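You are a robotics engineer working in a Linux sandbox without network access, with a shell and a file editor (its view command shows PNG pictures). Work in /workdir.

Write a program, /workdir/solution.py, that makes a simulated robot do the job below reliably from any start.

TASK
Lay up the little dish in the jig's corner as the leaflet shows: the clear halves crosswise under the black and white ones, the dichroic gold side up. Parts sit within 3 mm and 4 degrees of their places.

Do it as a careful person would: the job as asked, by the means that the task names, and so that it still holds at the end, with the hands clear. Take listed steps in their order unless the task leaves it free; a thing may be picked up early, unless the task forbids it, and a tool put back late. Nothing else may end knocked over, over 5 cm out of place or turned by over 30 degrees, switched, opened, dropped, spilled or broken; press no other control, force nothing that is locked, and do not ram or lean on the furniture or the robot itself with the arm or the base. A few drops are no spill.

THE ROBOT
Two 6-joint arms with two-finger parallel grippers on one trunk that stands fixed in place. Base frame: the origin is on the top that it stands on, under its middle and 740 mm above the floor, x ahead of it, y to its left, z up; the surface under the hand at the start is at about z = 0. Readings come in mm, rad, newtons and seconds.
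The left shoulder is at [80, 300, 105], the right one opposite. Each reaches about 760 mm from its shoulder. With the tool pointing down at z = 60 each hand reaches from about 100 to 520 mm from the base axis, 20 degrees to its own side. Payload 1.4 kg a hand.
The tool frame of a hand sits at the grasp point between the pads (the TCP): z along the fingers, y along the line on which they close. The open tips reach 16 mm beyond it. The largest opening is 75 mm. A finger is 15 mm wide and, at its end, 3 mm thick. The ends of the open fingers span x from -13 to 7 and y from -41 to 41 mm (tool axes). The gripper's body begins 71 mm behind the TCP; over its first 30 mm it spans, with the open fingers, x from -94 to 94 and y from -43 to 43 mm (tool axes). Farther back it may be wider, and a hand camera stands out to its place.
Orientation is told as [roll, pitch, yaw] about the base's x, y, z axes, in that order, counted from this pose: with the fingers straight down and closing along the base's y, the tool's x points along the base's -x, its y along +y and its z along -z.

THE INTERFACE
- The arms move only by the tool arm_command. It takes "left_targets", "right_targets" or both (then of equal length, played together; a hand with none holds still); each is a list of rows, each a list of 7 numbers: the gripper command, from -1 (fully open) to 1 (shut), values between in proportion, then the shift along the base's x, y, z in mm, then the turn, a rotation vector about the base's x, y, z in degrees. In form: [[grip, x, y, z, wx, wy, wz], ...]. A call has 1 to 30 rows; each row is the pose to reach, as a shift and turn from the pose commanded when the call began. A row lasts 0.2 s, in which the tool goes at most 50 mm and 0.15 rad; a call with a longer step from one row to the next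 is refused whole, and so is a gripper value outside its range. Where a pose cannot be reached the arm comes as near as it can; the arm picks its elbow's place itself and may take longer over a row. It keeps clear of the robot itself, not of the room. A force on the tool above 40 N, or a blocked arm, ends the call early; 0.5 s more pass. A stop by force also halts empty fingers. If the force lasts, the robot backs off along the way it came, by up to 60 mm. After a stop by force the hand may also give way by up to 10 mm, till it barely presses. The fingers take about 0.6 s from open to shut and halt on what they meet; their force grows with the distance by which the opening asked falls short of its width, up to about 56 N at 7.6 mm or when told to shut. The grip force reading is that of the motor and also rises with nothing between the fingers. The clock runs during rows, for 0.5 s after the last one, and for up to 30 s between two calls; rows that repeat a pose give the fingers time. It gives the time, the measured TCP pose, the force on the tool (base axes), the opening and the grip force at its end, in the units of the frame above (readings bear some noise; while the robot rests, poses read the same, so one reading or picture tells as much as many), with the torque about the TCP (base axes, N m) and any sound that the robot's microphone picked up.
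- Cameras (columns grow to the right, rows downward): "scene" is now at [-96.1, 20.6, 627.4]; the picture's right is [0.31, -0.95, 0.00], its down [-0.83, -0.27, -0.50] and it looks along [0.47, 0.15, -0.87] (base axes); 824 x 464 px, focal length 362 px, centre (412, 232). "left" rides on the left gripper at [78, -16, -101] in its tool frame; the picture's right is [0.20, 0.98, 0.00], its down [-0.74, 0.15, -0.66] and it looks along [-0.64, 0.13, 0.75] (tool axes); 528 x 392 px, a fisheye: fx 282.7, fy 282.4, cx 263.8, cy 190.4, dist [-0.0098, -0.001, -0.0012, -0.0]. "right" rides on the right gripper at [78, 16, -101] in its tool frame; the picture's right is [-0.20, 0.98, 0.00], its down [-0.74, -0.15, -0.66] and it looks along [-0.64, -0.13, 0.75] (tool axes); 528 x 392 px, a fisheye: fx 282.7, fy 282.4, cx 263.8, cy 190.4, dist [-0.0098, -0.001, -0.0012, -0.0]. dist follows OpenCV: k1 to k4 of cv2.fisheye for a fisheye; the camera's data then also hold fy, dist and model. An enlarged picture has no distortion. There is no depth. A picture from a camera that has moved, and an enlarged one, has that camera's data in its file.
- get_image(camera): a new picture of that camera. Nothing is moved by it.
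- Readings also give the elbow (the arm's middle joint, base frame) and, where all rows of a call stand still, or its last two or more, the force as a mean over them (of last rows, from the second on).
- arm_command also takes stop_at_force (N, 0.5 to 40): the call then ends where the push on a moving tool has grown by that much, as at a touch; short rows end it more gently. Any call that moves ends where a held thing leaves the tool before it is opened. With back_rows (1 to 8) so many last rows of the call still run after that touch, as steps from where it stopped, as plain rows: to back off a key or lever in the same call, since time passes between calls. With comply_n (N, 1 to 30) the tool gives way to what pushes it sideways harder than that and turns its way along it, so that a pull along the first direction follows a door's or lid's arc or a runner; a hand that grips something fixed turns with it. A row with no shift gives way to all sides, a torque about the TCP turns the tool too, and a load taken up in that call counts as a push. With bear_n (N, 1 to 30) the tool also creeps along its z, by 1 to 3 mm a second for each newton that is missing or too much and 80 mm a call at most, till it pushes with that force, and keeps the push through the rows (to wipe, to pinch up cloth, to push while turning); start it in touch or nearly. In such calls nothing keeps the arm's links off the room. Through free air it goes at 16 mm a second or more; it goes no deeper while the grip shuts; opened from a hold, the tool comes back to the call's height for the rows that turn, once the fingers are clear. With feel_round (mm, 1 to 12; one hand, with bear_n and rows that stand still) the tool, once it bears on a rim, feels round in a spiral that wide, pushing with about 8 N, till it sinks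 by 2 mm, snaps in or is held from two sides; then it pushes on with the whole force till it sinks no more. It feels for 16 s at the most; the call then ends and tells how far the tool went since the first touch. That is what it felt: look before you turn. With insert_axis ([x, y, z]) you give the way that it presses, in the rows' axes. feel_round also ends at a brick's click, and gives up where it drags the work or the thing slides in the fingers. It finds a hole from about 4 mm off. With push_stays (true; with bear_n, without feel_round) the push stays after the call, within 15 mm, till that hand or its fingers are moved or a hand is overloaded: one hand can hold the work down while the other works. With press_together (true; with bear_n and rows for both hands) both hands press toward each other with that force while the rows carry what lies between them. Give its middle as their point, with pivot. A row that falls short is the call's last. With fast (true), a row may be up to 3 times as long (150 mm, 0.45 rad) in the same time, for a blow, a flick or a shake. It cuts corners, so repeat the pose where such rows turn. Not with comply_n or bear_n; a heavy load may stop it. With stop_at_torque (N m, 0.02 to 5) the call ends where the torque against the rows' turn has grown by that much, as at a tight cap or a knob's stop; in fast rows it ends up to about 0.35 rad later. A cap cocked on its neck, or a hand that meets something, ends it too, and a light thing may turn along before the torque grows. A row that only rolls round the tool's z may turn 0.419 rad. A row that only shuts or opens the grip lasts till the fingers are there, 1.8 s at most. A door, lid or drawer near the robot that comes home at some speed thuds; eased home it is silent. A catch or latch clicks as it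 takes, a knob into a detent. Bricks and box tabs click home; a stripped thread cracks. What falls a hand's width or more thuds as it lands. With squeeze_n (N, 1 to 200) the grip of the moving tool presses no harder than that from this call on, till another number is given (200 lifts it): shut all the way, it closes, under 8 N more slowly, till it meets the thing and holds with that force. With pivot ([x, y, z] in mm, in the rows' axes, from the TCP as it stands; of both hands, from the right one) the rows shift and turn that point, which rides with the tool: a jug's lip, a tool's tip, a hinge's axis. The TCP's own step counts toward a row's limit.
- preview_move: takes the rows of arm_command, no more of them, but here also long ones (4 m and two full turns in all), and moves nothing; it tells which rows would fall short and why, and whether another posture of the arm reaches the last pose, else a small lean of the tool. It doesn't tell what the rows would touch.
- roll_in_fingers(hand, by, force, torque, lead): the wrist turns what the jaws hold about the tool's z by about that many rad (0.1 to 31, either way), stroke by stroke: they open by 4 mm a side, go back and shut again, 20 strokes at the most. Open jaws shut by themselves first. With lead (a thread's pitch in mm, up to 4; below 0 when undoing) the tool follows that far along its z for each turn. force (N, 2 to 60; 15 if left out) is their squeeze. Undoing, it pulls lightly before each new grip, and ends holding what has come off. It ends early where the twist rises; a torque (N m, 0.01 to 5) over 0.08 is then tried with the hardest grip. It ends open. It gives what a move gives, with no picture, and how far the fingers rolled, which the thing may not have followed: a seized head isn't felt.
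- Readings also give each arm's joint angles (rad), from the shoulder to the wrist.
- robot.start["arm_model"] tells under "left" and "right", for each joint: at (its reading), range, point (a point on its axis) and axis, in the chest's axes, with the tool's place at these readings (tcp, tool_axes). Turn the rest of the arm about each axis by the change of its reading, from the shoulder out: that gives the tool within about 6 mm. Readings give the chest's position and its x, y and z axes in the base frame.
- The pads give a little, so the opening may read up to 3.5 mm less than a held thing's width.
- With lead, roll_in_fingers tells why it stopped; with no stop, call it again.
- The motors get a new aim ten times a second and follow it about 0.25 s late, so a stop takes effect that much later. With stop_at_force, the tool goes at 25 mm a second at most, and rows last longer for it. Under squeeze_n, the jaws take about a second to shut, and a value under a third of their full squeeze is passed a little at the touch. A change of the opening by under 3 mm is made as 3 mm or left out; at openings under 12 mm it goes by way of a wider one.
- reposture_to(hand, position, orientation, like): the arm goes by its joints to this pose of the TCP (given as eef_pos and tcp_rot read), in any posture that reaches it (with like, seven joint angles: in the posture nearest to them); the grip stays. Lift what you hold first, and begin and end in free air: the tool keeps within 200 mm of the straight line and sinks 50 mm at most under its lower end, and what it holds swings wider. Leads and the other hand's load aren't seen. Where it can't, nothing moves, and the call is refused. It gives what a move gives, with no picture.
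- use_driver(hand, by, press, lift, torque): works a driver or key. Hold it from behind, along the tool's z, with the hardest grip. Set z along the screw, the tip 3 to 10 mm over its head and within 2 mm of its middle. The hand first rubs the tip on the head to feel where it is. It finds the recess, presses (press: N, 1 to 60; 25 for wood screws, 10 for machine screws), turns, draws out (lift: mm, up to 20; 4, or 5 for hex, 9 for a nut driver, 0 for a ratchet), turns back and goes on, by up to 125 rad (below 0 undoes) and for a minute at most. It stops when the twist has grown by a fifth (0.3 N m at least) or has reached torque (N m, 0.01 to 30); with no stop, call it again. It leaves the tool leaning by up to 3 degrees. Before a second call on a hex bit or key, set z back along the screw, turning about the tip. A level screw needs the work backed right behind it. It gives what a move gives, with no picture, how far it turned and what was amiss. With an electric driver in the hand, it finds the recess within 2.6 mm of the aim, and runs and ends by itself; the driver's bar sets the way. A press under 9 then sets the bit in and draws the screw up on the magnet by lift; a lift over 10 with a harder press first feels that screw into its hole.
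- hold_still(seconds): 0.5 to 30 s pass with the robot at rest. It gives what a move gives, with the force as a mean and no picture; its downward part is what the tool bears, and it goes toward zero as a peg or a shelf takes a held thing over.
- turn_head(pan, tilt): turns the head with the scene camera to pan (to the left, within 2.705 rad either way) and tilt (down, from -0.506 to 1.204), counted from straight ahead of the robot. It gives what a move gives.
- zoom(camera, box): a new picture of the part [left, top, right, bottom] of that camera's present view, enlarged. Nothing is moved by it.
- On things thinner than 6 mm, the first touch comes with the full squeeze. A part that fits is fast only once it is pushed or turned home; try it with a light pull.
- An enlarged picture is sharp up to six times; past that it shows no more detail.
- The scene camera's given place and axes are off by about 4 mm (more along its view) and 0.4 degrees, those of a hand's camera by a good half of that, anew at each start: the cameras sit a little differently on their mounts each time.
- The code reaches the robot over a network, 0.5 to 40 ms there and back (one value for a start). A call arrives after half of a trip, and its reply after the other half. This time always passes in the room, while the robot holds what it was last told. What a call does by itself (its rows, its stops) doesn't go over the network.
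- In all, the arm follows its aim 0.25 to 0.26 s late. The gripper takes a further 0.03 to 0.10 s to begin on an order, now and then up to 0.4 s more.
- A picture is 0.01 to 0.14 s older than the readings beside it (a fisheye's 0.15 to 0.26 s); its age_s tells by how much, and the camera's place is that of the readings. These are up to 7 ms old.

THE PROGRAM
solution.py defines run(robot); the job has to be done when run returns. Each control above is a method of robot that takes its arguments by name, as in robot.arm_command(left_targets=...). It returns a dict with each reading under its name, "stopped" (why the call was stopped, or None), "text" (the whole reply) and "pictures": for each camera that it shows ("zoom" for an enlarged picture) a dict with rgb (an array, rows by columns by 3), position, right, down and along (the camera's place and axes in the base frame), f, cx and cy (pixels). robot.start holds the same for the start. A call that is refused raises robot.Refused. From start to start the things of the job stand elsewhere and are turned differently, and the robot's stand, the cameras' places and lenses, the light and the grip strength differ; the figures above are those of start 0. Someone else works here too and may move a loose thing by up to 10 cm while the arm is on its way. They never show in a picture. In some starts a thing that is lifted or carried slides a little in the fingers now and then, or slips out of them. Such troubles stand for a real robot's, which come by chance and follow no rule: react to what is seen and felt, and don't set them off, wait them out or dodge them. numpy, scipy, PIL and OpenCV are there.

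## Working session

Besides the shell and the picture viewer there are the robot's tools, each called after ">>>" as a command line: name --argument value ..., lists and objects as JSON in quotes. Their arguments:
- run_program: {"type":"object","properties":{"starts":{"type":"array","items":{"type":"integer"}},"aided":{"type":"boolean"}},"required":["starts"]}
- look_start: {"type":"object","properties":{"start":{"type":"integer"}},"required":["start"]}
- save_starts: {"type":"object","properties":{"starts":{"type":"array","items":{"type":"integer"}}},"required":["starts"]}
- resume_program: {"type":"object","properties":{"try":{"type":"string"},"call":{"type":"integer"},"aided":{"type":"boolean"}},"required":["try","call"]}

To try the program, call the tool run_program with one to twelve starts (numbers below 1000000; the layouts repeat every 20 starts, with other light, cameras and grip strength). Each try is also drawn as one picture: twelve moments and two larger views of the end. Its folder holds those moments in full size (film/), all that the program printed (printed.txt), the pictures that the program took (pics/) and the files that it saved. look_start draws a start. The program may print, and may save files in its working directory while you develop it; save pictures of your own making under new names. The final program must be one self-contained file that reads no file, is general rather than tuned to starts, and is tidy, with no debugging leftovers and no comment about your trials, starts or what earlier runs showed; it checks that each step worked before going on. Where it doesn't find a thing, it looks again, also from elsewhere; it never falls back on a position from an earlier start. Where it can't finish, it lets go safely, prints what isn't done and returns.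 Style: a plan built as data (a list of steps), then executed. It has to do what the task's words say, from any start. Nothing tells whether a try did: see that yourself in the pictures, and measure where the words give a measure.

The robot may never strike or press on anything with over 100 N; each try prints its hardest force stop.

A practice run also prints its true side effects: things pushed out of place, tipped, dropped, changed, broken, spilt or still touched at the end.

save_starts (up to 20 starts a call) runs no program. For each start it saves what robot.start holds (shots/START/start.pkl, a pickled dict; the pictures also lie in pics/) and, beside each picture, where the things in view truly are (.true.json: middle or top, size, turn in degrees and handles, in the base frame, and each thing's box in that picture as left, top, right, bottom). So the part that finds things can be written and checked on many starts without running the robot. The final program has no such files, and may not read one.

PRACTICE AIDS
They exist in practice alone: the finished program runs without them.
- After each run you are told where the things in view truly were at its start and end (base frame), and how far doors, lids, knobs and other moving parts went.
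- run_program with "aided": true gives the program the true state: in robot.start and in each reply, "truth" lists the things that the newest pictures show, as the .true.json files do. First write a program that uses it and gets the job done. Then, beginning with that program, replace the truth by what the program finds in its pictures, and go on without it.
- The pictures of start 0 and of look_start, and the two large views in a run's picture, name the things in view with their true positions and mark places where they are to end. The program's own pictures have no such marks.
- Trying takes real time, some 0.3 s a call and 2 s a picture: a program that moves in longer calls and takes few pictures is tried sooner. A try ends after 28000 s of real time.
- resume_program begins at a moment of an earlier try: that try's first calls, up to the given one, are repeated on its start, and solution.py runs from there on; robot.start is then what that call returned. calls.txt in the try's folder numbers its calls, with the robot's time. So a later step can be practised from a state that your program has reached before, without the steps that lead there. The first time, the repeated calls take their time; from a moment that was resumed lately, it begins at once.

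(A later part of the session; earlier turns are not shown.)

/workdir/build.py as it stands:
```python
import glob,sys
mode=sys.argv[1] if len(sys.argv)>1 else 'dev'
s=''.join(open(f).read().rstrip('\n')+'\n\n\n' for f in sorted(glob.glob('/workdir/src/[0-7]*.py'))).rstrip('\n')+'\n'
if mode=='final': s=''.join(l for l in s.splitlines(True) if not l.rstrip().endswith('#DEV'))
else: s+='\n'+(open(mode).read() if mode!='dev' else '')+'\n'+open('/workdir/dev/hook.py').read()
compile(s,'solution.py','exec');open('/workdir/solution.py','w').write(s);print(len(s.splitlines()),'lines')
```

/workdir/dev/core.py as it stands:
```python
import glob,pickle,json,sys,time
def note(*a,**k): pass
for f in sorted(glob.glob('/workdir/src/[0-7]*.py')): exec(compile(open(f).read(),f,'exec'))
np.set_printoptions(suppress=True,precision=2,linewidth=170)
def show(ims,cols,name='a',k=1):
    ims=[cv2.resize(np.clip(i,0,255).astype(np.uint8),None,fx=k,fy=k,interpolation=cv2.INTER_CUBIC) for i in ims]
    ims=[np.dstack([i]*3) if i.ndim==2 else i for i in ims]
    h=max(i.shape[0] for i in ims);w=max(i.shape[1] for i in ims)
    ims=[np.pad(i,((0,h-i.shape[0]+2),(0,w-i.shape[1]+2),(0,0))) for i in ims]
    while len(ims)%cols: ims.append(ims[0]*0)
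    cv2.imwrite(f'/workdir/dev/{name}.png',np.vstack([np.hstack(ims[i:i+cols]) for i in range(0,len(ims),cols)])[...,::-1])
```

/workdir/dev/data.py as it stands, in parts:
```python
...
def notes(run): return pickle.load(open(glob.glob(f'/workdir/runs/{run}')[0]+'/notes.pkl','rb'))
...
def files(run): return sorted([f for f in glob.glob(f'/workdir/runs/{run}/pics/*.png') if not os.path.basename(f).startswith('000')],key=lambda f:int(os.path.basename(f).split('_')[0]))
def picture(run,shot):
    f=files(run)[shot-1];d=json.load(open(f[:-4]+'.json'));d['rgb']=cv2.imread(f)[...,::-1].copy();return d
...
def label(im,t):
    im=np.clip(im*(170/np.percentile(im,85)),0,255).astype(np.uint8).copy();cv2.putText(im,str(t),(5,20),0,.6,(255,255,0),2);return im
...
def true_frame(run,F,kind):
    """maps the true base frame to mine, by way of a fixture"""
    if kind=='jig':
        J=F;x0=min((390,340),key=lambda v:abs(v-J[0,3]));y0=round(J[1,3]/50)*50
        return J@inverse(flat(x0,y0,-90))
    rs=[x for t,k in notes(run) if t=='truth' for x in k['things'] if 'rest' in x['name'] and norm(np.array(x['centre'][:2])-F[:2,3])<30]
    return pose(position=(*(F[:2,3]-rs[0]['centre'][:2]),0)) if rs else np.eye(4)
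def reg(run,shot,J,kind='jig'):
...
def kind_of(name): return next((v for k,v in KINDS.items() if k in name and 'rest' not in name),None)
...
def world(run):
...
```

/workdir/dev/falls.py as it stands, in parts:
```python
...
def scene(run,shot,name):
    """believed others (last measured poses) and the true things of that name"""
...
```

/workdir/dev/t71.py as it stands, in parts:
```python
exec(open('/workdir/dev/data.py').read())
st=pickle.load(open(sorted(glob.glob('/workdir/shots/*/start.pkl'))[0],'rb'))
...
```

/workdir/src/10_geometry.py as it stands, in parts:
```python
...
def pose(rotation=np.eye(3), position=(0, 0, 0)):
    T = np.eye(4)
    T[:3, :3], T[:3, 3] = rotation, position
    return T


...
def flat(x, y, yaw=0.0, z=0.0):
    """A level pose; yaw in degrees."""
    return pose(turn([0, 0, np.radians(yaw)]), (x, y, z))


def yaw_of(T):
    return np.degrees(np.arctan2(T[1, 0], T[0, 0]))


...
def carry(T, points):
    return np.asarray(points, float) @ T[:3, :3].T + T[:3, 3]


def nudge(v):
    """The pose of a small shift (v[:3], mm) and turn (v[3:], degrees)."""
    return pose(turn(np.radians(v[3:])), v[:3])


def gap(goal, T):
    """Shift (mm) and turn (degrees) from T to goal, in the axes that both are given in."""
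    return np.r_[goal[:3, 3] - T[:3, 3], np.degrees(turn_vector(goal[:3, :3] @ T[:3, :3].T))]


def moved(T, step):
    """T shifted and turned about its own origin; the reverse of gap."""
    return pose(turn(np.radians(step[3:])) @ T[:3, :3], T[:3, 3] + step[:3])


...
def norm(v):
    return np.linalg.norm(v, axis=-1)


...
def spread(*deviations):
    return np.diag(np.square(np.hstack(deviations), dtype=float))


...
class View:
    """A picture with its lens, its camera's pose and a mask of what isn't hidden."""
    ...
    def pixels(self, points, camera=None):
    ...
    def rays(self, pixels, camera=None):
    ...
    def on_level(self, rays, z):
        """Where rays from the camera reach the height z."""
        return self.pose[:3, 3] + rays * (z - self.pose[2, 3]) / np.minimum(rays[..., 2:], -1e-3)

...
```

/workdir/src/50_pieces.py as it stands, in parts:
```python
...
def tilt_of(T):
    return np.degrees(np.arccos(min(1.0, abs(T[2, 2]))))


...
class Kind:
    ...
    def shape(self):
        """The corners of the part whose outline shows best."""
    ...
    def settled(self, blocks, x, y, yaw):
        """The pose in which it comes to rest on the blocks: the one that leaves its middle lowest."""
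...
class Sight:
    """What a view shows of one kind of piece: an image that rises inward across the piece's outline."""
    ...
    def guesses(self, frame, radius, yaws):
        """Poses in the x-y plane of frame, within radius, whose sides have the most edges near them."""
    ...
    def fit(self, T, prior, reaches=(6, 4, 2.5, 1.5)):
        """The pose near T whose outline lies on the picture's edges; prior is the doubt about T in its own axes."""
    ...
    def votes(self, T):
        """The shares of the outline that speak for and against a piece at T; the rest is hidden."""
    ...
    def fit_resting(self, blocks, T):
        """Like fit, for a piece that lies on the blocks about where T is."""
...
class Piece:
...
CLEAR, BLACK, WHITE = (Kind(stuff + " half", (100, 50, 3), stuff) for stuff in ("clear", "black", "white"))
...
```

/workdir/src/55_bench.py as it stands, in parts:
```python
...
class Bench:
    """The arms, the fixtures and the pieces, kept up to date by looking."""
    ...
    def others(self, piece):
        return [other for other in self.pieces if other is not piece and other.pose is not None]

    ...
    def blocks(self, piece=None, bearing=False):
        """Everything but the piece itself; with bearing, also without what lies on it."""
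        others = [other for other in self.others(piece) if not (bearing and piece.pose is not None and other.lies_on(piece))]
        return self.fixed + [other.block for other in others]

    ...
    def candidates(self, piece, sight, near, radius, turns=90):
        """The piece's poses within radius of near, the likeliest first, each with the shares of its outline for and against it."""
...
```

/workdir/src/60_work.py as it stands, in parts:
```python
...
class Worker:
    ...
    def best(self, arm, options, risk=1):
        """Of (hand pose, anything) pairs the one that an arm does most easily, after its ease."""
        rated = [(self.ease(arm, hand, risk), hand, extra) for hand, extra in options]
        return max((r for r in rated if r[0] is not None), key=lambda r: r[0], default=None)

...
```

View /workdir/runs/032_start439/film.png

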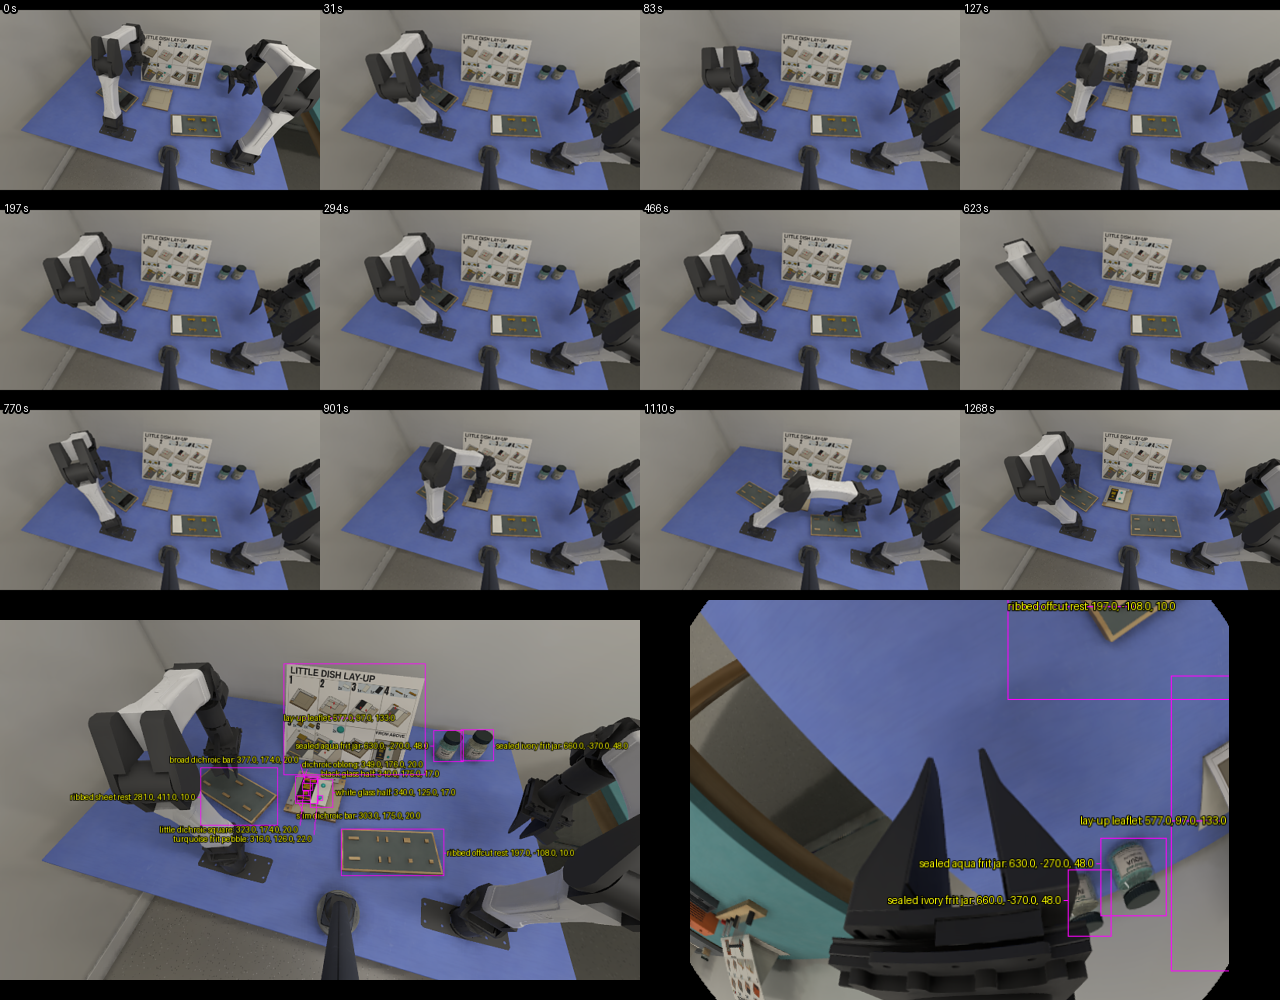

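```bash
cd /workdir && cp solution.py /workdir/final_032.py && ls runs/032_start439 && ls runs/032_start439/pics | wc -l && python3 - <<'EOF'
exec(open('/workdir/dev/data.py').read())
run='032_start439'
out=[]
for i,f in enumerate(files(run)):
    d=json.load(open(f[:-4]+'.json'))
    if 'scene' in f or 'zoom' in f: out.append(os.path.basename(f)[:-4].replace('_zoom','z').replace('_scene','S'))
    elif d['position'][0]>400: out.append('\n'+os.path.basename(f)[:-4]+str(np.round(d['position']).tolist())+'\n')
print(' '.join(out))
EOF
```

```text
calls.txt
film
film.png
pics
printed.txt
solution.py
642
006S 007z 008z 009z 010z 011S 012z 013z 014z 015z 018z 019z 023z 024z 045z 078z 106z 126S 127z 128z 129z 130z 131z 133z 134z 136z 143z 144z 146z 148z 149z 152z 153z 154z 156z 157z 159z 160z 162z 164z 167z 168z 169z 170z 171z 172z 191z 208z 219S 220z 221z 222z 223z 224z 225z 226z 227z 234z 235z 237z 239z 242z 243z 245z 247z 249z 250z 252z 253z 257z 260z 263z 264z 265z 266z 268z 269z 287z 288z 289z 290z 291z 292z 298z 300z 301z 302z 303z 305z 306z 307z 310z 312z 314z 316z 317z 318z 321z 322z 323z 324z 326z 327z 344z 355S 356z 357z 358z 359z 360z 361z 362z 363z 369z 370z 372z 375z 377z 378z 380z 382z 384z 385z 387z 388z 390z 393z 394z 395z 396z 398z 399z 400z 419z 420z 421z 422z 423z 424z 429z 431z 432z 433z 434z 436z 437z 438z 441z 443z 445z 447z 448z 449z 452z 453z 454z 455z 456z 457z 474z 505z 533z 556z 587z 625z 651z 682z 706z 734z 768z 792z 823z
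```

```bash
cd /workdir && ls runs/032_start439/film && python3 - <<'EOF'
import cv2,glob,numpy as np
fs=sorted(glob.glob('/workdir/runs/032_start439/film/*.png'))
ims=[cv2.imread(f) for f in fs];print([i.shape for i in ims][:2])
ref=ims[1];h,w=ref.shape[:2]
x0,x1,y0,y1=int(w*.55),int(w*.65),int(h*.2),int(h*.35)
for f,i in zip(fs,ims):
    if i.shape!=ref.shape: continue
    r=cv2.matchTemplate(i[y0-15:y1+15,x0-15:x1+15],ref[y0:y1,x0:x1],cv2.TM_CCOEFF_NORMED);_,m,_,l=cv2.minMaxLoc(r);print(f[-14:],round(m,2),l[0]-15,l[1]-15)
S=sorted(glob.glob('/workdir/runs/032_start439/pics/*scene.png'));ims=[cv2.imread(f) for f in S];ref=ims[1];h,w=ref.shape[:2]
x0,x1,y0,y1=int(w*.55),int(w*.65),int(h*.2),int(h*.35)
for f,i in zip(S,ims):
    r=cv2.matchTemplate(i[y0-15:y1+15,x0-15:x1+15],ref[y0:y1,x0:x1],cv2.TM_CCOEFF_NORMED);_,m,_,l=cv2.minMaxLoc(r);print(f[-14:],round(m,2),l[0]-15,l[1]-15)
EOF
python3 build.py
```

```text
00_0s.png
01_31s.png
02_83s.png
03_127s.png
04_197s.png
05_294s.png
06_466s.png
07_623s.png
08_770s.png
09_901s.png
10_1110s.png
11_1268s.png
[(400, 640, 3), (400, 640, 3)]
film/00_0s.png 0.95 0 0
ilm/01_31s.png 1.0 0 0
ilm/02_83s.png 1.0 0 0
lm/03_127s.png 0.6 0 0
lm/04_197s.png 1.0 0 0
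lm/05_294s.png 1.0 0 0
lm/06_466s.png 0.95 0 -2
lm/07_623s.png 0.97 1 -3
lm/08_770s.png 0.97 1 -3
lm/09_901s.png 0.97 1 -3
m/10_1110s.png 0.97 1 -3
m/11_1268s.png 0.92 1 -3
/000_scene.png 1.0 0 0
/006_scene.png 1.0 0 0
/011_scene.png 1.0 0 0
/126_scene.png 1.0 0 0
/219_scene.png 0.85 0 -2
/355_scene.png 0.87 1 -4
1974 lines
```

>>> run_program --starts '[439,436]' --aided true

```text
start 439: the program ran to its end; ended at 657 s after 478 calls; force stops 0; side effects: none; picture: runs/033_start439/film.png
truly, at the start (base frame, mm): clear glass half middle [309.0, 497.0, 21.0], turned -108.0 degrees; clear glass half middle [281.0, 411.0, 21.0], turned -108.0 degrees; black glass half middle [252.0, 326.0, 21.0], turned -108.0 degrees; white glass half middle [176.0, -10.0, 21.0], turned -78.0 degrees; broad dichroic bar middle [222.0, -84.0, 21.0], turned -78.0 degrees; slim dichroic bar middle [164.0, -97.0, 21.0], turned -78.0 degrees; dichroic oblong middle [237.0, -153.0, 21.0], turned -78.0 degrees; little dichroic square middle [178.0, -165.0, 21.0], turned -78.0 degrees; turquoise frit pebble middle [249.0, -208.0, 23.0], turned -78.0 degrees; turquoise frit pebble middle [190.0, -220.0, 23.0], turned -78.0 degrees; ribbed sheet rest middle [281.0, 411.0, 10.0], turned -108.0 degrees; sealed aqua frit jar middle [630.0, -270.0, 48.0], turned -102.0 degrees; lay-up leaflet middle [558.0, 99.0, 133.0], turned -86.0 degrees; sealed ivory frit jar middle [660.0, -370.0, 48.0], turned -82.0 degrees; ribbed offcut rest middle [197.0, -108.0, 10.0], turned -78.0 degrees
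truly, at the end (base frame, mm): clear glass half middle [315.0, 150.0, 14.0], turned 180.0 degrees; clear glass half middle [365.0, 150.0, 14.0], turned 180.0 degrees; black glass half middle [340.0, 175.0, 17.0], turned -90.0 degrees; white glass half middle [340.0, 125.0, 17.0], turned 90.0 degrees; broad dichroic bar middle [377.0, 174.0, 20.0], turned -90.0 degrees; slim dichroic bar middle [303.0, 175.0, 20.0], turned -90.0 degrees; dichroic oblong middle [349.0, 175.0, 20.0], turned -90.0 degrees; little dichroic square middle [323.0, 175.0, 20.0], turned -90.0 degrees; turquoise frit pebble middle [365.0, 126.0, 22.0], turned 102.0 degrees; turquoise frit pebble middle [315.0, 125.0, 22.0], turned 132.0 degrees; ribbed sheet rest middle [281.0, 411.0, 10.0], turned -108.0 degrees; ribbed offcut rest middle [197.0, -108.0, 10.0], turned -78.0 degrees; sealed aqua frit jar middle [630.0, -270.0, 48.0], turned -102.0 degrees; lay-up leaflet middle [558.0, 99.0, 133.0], turned -86.0 degrees; sealed ivory frit jar middle [660.0, -370.0, 48.0], turned -82.0 degrees
The dish is laid up.

start 436: the program ran to its end; ended at 704 s after 471 calls; force stops 0; side effects: none; picture: runs/033_start436/film.png
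truly, at the start (base frame, mm): clear glass half middle [206.0, 100.0, 21.0], turned -103.0 degrees; clear glass half middle [186.0, 12.0, 21.0], turned -103.0 degrees; black glass half middle [166.0, -76.0, 21.0], turned -103.0 degrees; white glass half middle [284.0, -408.0, 21.0], turned -81.0 degrees; broad dichroic bar middle [327.0, -484.0, 21.0], turned -81.0 degrees; slim dichroic bar middle [268.0, -494.0, 21.0], turned -81.0 degrees; dichroic oblong middle [339.0, -553.0, 21.0], turned -81.0 degrees; little dichroic square middle [279.0, -563.0, 21.0], turned -81.0 degrees; turquoise frit pebble middle [348.0, -608.0, 23.0], turned -81.0 degrees; turquoise frit pebble middle [288.0, -618.0, 23.0], turned -81.0 degrees; ribbed offcut rest middle [301.0, -507.0, 10.0], turned -81.0 degrees; ribbed sheet rest middle [186.0, 12.0, 10.0], turned -103.0 degrees; sealed aqua frit jar middle [630.0, -620.0, 48.0], turned -102.0 degrees
truly, at the end (base frame, mm): clear glass half middle [315.0, -200.0, 14.0], turned 0.0 degrees; clear glass half middle [365.0, -200.0, 14.0], turned 0.0 degrees; black glass half middle [340.0, -175.0, 17.0], turned 90.0 degrees; white glass half middle [340.0, -226.0, 17.0], turned -90.0 degrees; broad dichroic bar middle [375.0, -175.0, 20.0], turned -90.0 degrees; slim dichroic bar middle [302.0, -175.0, 20.0], turned 90.0 degrees; dichroic oblong middle [350.0, -175.0, 20.0], turned -90.0 degrees; little dichroic square middle [322.0, -175.0, 20.0], turned -92.0 degrees; turquoise frit pebble middle [365.0, -226.0, 22.0], turned -20.0 degrees; turquoise frit pebble middle [314.0, -226.0, 22.0], turned -80.0 degrees; ribbed offcut rest middle [300.0, -506.0, 10.0], turned -81.0 degrees; lay-up leaflet middle [548.0, -334.0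, 133.0], turned -106.0 degrees; ribbed sheet rest middle [184.0, 13.0, 10.0], turned -103.0 degrees
Starting over with this step: the clear half slipped out of the fingers.
Starting over with this step: the clear half slipped out of the fingers.
The dish is laid up.
```

```bash
cd /workdir && python3 - <<'EOF'
exec(open('/workdir/dev/data.py').read())
run='032_start439'
fs={int(os.path.basename(f).split('_')[0]):f for f in files(run)}
for n in sorted(fs):
    if 106<n<127 or 172<n<220 or 327<n<356 or 400<n<420 or 457<n<475:
        d=json.load(open(fs[n][:-4]+'.json'));print(n,os.path.basename(fs[n])[4:5],np.round(d['position']).astype(int).tolist(),end='; ')
sel=[n for n in sorted(fs) if 106<n<127][-2:]+[n for n in sorted(fs) if 208<=n<219][:6]+[n for n in sorted(fs) if 344<=n<355][:4]
show([label(cv2.resize(cv2.imread(fs[n])[...,::-1],(400,280),interpolation=cv2.INTER_AREA),n) for n in sel],4)
EOF
```

```text
110 l [225, 512, 184]; 113 l [230, 510, 156]; 116 l [229, 509, 138]; 126 s [-90, 18, 632]; 177 l [237, 418, 203]; 181 l [184, 321, 204]; 185 r [144, -206, 211]; 189 r [141, -108, 211]; 191 z [-90, 18, 632]; 194 l [367, 235, 168]; 197 l [367, 235, 146]; 199 l [369, 235, 136]; 201 l [368, 235, 134]; 208 z [-90, 18, 632]; 212 l [354, 78, 152]; 215 l [353, 75, 130]; 219 s [-90, 18, 632]; 331 l [239, 419, 204]; 334 l [185, 322, 204]; 338 r [146, -206, 215]; 341 r [140, -109, 213]; 344 z [-90, 18, 632]; 347 l [356, 97, 164]; 351 l [352, 94, 138]; 355 s [-90, 18, 632]; 405 l [239, 419, 204]; 408 l [185, 321, 205]; 413 r [147, -204, 214]; 416 r [140, -108, 213]; 419 z [-90, 18, 632]; 461 l [239, 418, 205]; 465 l [185, 324, 205]; 469 r [145, -205, 214]; 472 r [141, -108, 214]; 474 z [-90, 18, 632]; 
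```

View /workdir/dev/a.png

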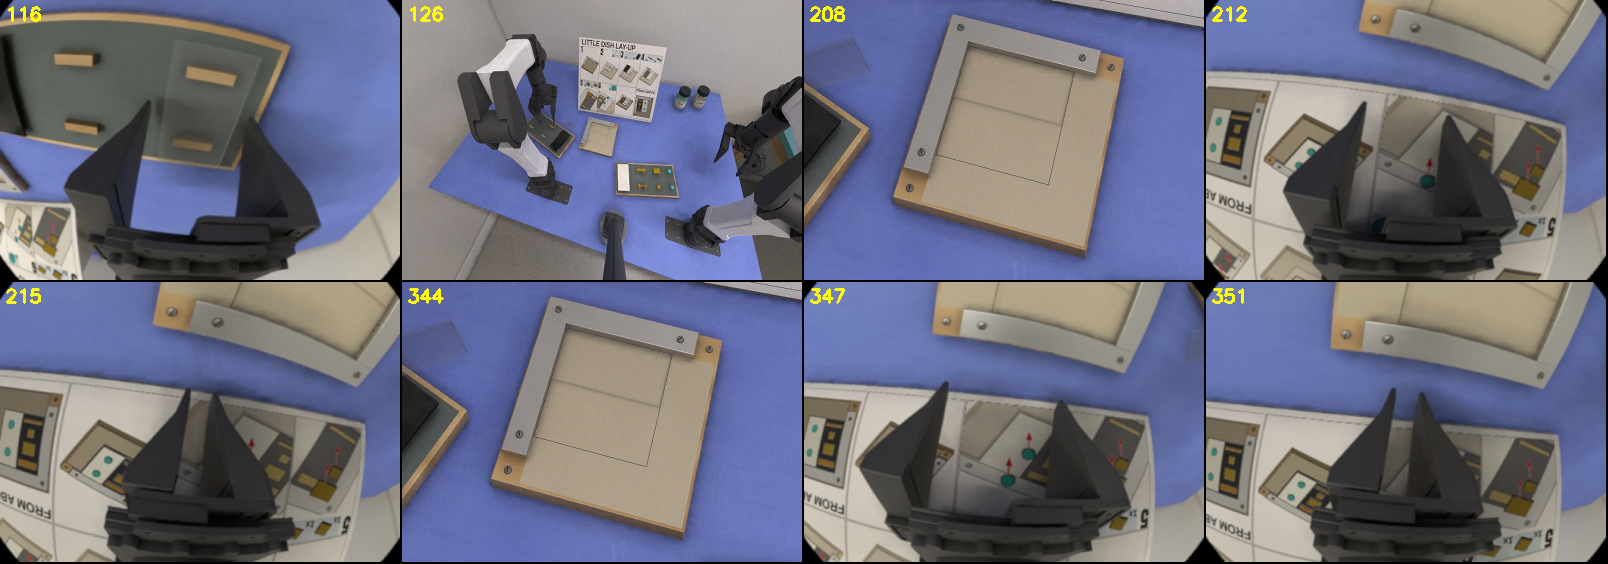

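```bash
cd /workdir && cat > dev/t72.py <<'EOF'
exec(open('/workdir/dev/data.py').read())
ref='033_start439';run='032_start439'
N=notes(ref);F=world(ref);stock=[k for t,k in N if t=='stock'][0]
for f,T in zip(F,stock['fixtures']): print(norm(gap(f.pose,T)).round(1),end=' ')
P=[Piece(kind_of(n),T) for n,T in stock['pieces']]
P[0].pose=F[0].pose@flat(50,-25,0,12)
fs={int(os.path.basename(f).split('_')[0]):f for f in files(run)}
shot={n:i+1 for i,n in enumerate(sorted(fs))}
jv=[k for t,k in N if t=='jig_view'][2];E=gap(jv['pose'],View(picture(ref,jv['shot'])).pose)
def zv(n):
    v=View(picture(run,shot[n]));v.pose=moved(v.pose,E);return v
st=pickle.load(open(sorted(glob.glob('/workdir/shots/*/start.pkl'))[0],'rb'))
class R: start=st
b=Bench(R,P);b.fixtures=F;pc=P[1];pc.pose=None
if __name__=='__main__' and len(sys.argv)>1:
  ims=[]
  for n in sorted(fs):
    if int(sys.argv[1])<=n<=int(sys.argv[2]) and 'zoom' in fs[n]:
        v=zv(n);c=v.on_level(v.rays(np.array([412.,232])),14);s=Sight(v,CLEAR,F,b.others(pc))
        C=list(islice(b.candidates(pc,s,pose(position=c),125),3))
        print(n,c.round()[:2],[(T[:3,3].round().astype(int).tolist(),round(yaw_of(T)),round(float(p),2),round(float(q),2)) for T,p,q in C if p>.2])
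        ims.append(label(cv2.resize(v.rgb,(330,186),interpolation=cv2.INTER_AREA),n))
  show(ims,5)
EOF
python3 dev/t72.py 131 172
```

```text
0.0 0.4 0.4 131 [342. 261.] [([334, 254, 7], 2, 0.42, 0.4), ([418, 233, 13], -96, 0.36, 0.39), ([402, 255, 0], 1, 0.41, 0.58)]
133 [169. 261.] [([297, 255, 8], 0, 0.32, 0.42), ([230, 352, 22], 72, 0.2, 0.45)]
134 [342. 431.] [([282, 406, 12], 70, 0.29, 0.56)]
136 [171. 430.] []
143 [484. 261.] [([457, 174, 0], -90, 0.34, 0.13), ([416, 230, 14], -99, 0.36, 0.38)]
144 [341.  94.] [([441, 91, 8], -89, 0.53, 0.4)]
146 [485. 431.] []
148 [168.  94.] []
149 [483.  93.] [([439, 124, 9], -90, 0.58, 0.27), ([457, 159, 0], -90, 0.34, 0.14), ([438, 132, 9], -83, 0.47, 0.25)]
152 [344. 599.] []
153 [172. 598.] []
154 [485. 600.] []
156 [339. -76.] [([448, -73, 0], -86, 0.37, 0.63), ([442, 9, 0], -86, 0.33, 0.55)]
157 [166. -75.] []
159 [482. -77.] [([441, 39, 0], -86, 0.35, 0.44), ([433, 42, 10], -78, 0.34, 0.45), ([446, -32, 0], -86, 0.37, 0.62)]
160 [ 342. -263.] []
162 [ 171. -264.] []
164 [ 485. -261.] []
167 [ 345. -442.] []
168 [ 172. -443.] []
169 [ 487. -440.] []
170 [ 328. -549.] []
171 [ 124. -426.] []
172 [ 485. -609.] []
```

View /workdir/dev/a.png

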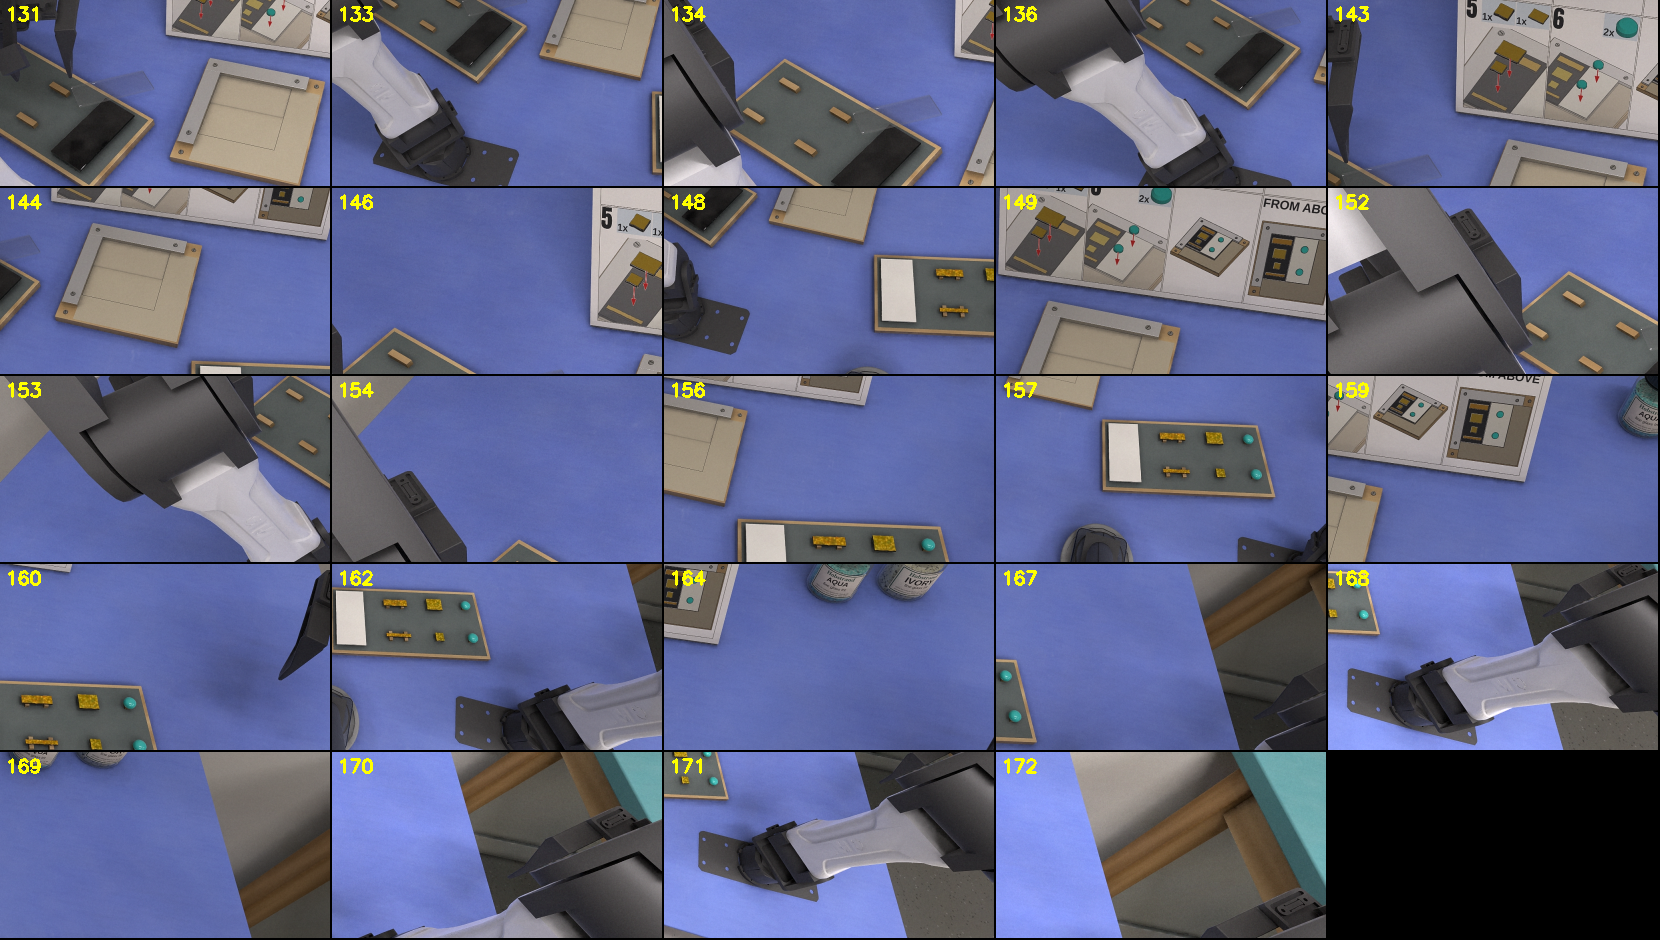

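```bash
cd /workdir && python3 - <<'EOF'
import sys;sys.argv=['x']
exec(open('/workdir/dev/t72.py').read())
L=[n for n in sorted(fs) if 136<n<143 or 474<=n<=505]
print([(n,os.path.basename(fs[n])[4:5],np.round(json.load(open(fs[n][:-4]+'.json'))['position']).astype(int).tolist()) for n in L])
rd=lambda n:cv2.imread(fs[n])[...,::-1]
ims=[label(cv2.resize(rd(131)[100:400,50:450],(528,392)),131)]+[label(rd(n),n) for n in [177,181]+[n for n in L if 'left' in fs[n]][:3]]
show(ims,3)
EOF
```

```text
0.0 0.4 0.4 [(140, 'l', [219, 287, 224]), (474, 'z', [-90, 18, 632]), (477, 'l', [298, 393, 188]), (480, 'l', [300, 385, 158]), (482, 'l', [301, 384, 155]), (484, 'l', [296, 386, 154]), (487, 'l', [296, 386, 140]), (493, 'l', [286, 214, 165]), (496, 'l', [288, 213, 139]), (498, 'l', [286, 218, 135]), (500, 'l', [288, 221, 128]), (505, 'z', [-90, 18, 632])]
```

View /workdir/dev/a.png

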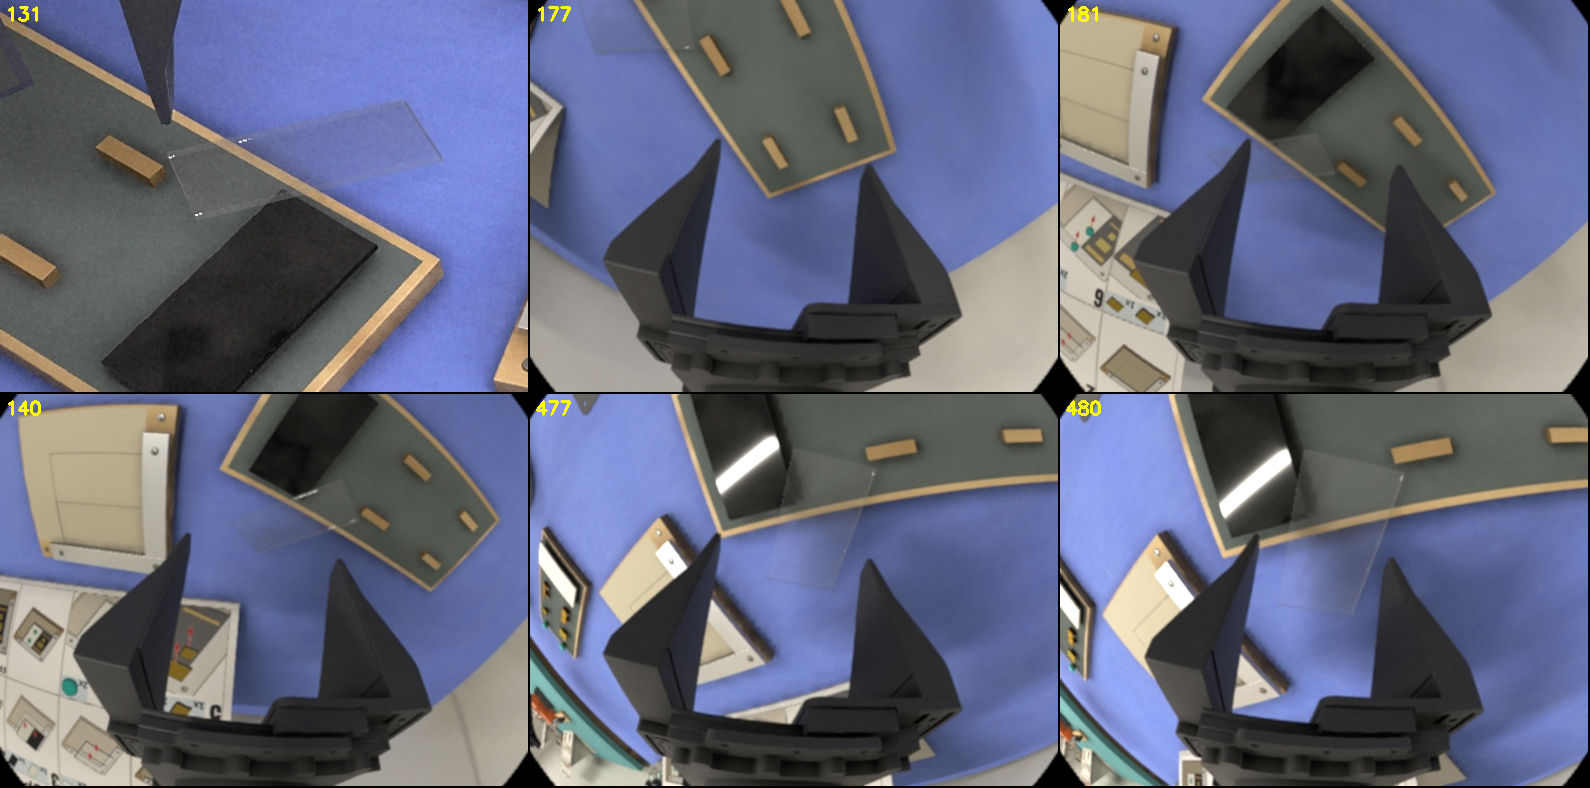

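```bash
cd /workdir && python3 - <<'EOF'
import sys;sys.argv=['x']
exec(open('/workdir/dev/t72.py').read())
np.set_printoptions(precision=1,suppress=True,linewidth=200)
for n in (131,134,136,133):
    v=zv(n);c=v.on_level(v.rays(np.array([412.,232])),14);s=Sight(v,CLEAR,F,b.others(pc))
    if n==131:
        px=np.array([[170,155],[405,100],[441,158],[197,216]])*[400/528,300/392]+[50,100]
        Q=v.on_level(v.rays(px),14);print(Q, norm(Q-np.roll(Q,1,0)));m=Q.mean(0);d=Q[1]+Q[2]-Q[0]-Q[3];yaw=np.degrees(np.arctan2(d[1],d[0]))
        from scipy.optimize import least_squares
        cs=np.array([[-50,25,1.5],[50,25,1.5],[50,-25,1.5],[-50,-25,1.5]])
        for r in(-20,20):
            o=least_squares(lambda x:np.r_[(v.pixels(carry(flat(*m[:2],yaw,14)@nudge(x),cs))-px).ravel(),x[2]*.3],[0,0,0,r,0,0]);T0=flat(*m[:2],yaw,14)@nudge(o.x);print(o.x,o.cost,T0[:3,3],yaw_of(T0),tilt_of(T0),s.votes(T0))
            if r==-20 or o.cost<best[0]: best=(o.cost,T0)
        T0=best[1]
    S=CLEAR.settled(b.blocks(pc),*T0[:2,3],yaw_of(T0));T=s.fit_resting(b.blocks(pc),T0)
    print(n,'settled',gap(S,T0),'fit_resting',gap(T,T0),np.round(s.votes(T),2).tolist(),'free',np.round(s.votes(s.fit(T0,spread(5,5,3,5,5,5))),2).tolist())
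    G=s.guesses(flat(*c[:2],0,15.5),125,np.arange(-90,91,3.));print([(g[:2,3]-T0[:2,3]).round().tolist()+[round(yaw_of(g))] for g in G])
EOF
```

```text
0.0 0.4 0.4 [[319.7 386.4  14. ]
 [371.5 303.6  14. ]
 [345.9 278.2  14. ]
 [293.4 362.7  14. ]] [35.5 97.7 36.1 99.4]
[  0.3   0.6  -2.4 -17.2   7.4   8.5] 0.912835683105489 [333.3 332.7  11.6] -50.77722729487521 18.73708367735125 (np.float32(0.29592445), np.float32(0.31752092))
[  0.3   0.6  -2.4 -17.2   7.4   8.5] 0.9128356831364824 [333.3 332.7  11.6] -50.777226007576004 18.737084295227394 (np.float32(0.29153875), np.float32(0.31863073))
131 settled [ 0.   0.   2.1  0.8 -0.3 -1.4] fit_resting [-2.   0.1  2.7  1.2 -3.1  0.6] [0.41999998688697815, 0.25] free [0.41999998688697815, 0.25]
[[88.0, -161.0, -84], [85.0, -136.0, -87], [85.0, -121.0, -87], [-80.0, -2.0, -18], [83.0, -100.0, -87], [83.0, -86.0, -87], [57.0, -83.0, 0], [-8.0, -83.0, 0]]
134 settled [ 0.   0.   2.1  0.8 -0.3 -1.4] fit_resting [-2.1 -0.1  2.6  2.1 -2.6  1.2] [0.4300000071525574, 0.2800000011920929] free [0.41999998688697815, 0.28999999165534973]
[[-51.0, 69.0, 72], [-45.0, 176.0, -21]]
136 settled [ 0.   0.   2.1  0.8 -0.3 -1.4] fit_resting [-2.6 -0.7  3.2  2.2 -2.2  0.4] [0.5, 0.23999999463558197] free [0.5, 0.23999999463558197]
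[[-117.0, 180.0, 45], [-104.0, 191.0, -15], [-149.0, 146.0, 48], [-137.0, 160.0, 48], [-160.0, 172.0, -42], [-208.0, 114.0, 63], [-217.0, 97.0, 63], [-179.0, 89.0, 66]]
133 settled [ 0.   0.   2.1  0.8 -0.3 -1.4] fit_resting [-3.7 -1.3  2.8  2.2  1.1  1.6] [0.25, 0.12999999523162842] free [0.25, 0.12999999523162842]
[[-40.0, -83.0, 0], [-82.0, -5.0, -18], [-55.0, -83.0, 0], [-100.0, 25.0, 72]]
```

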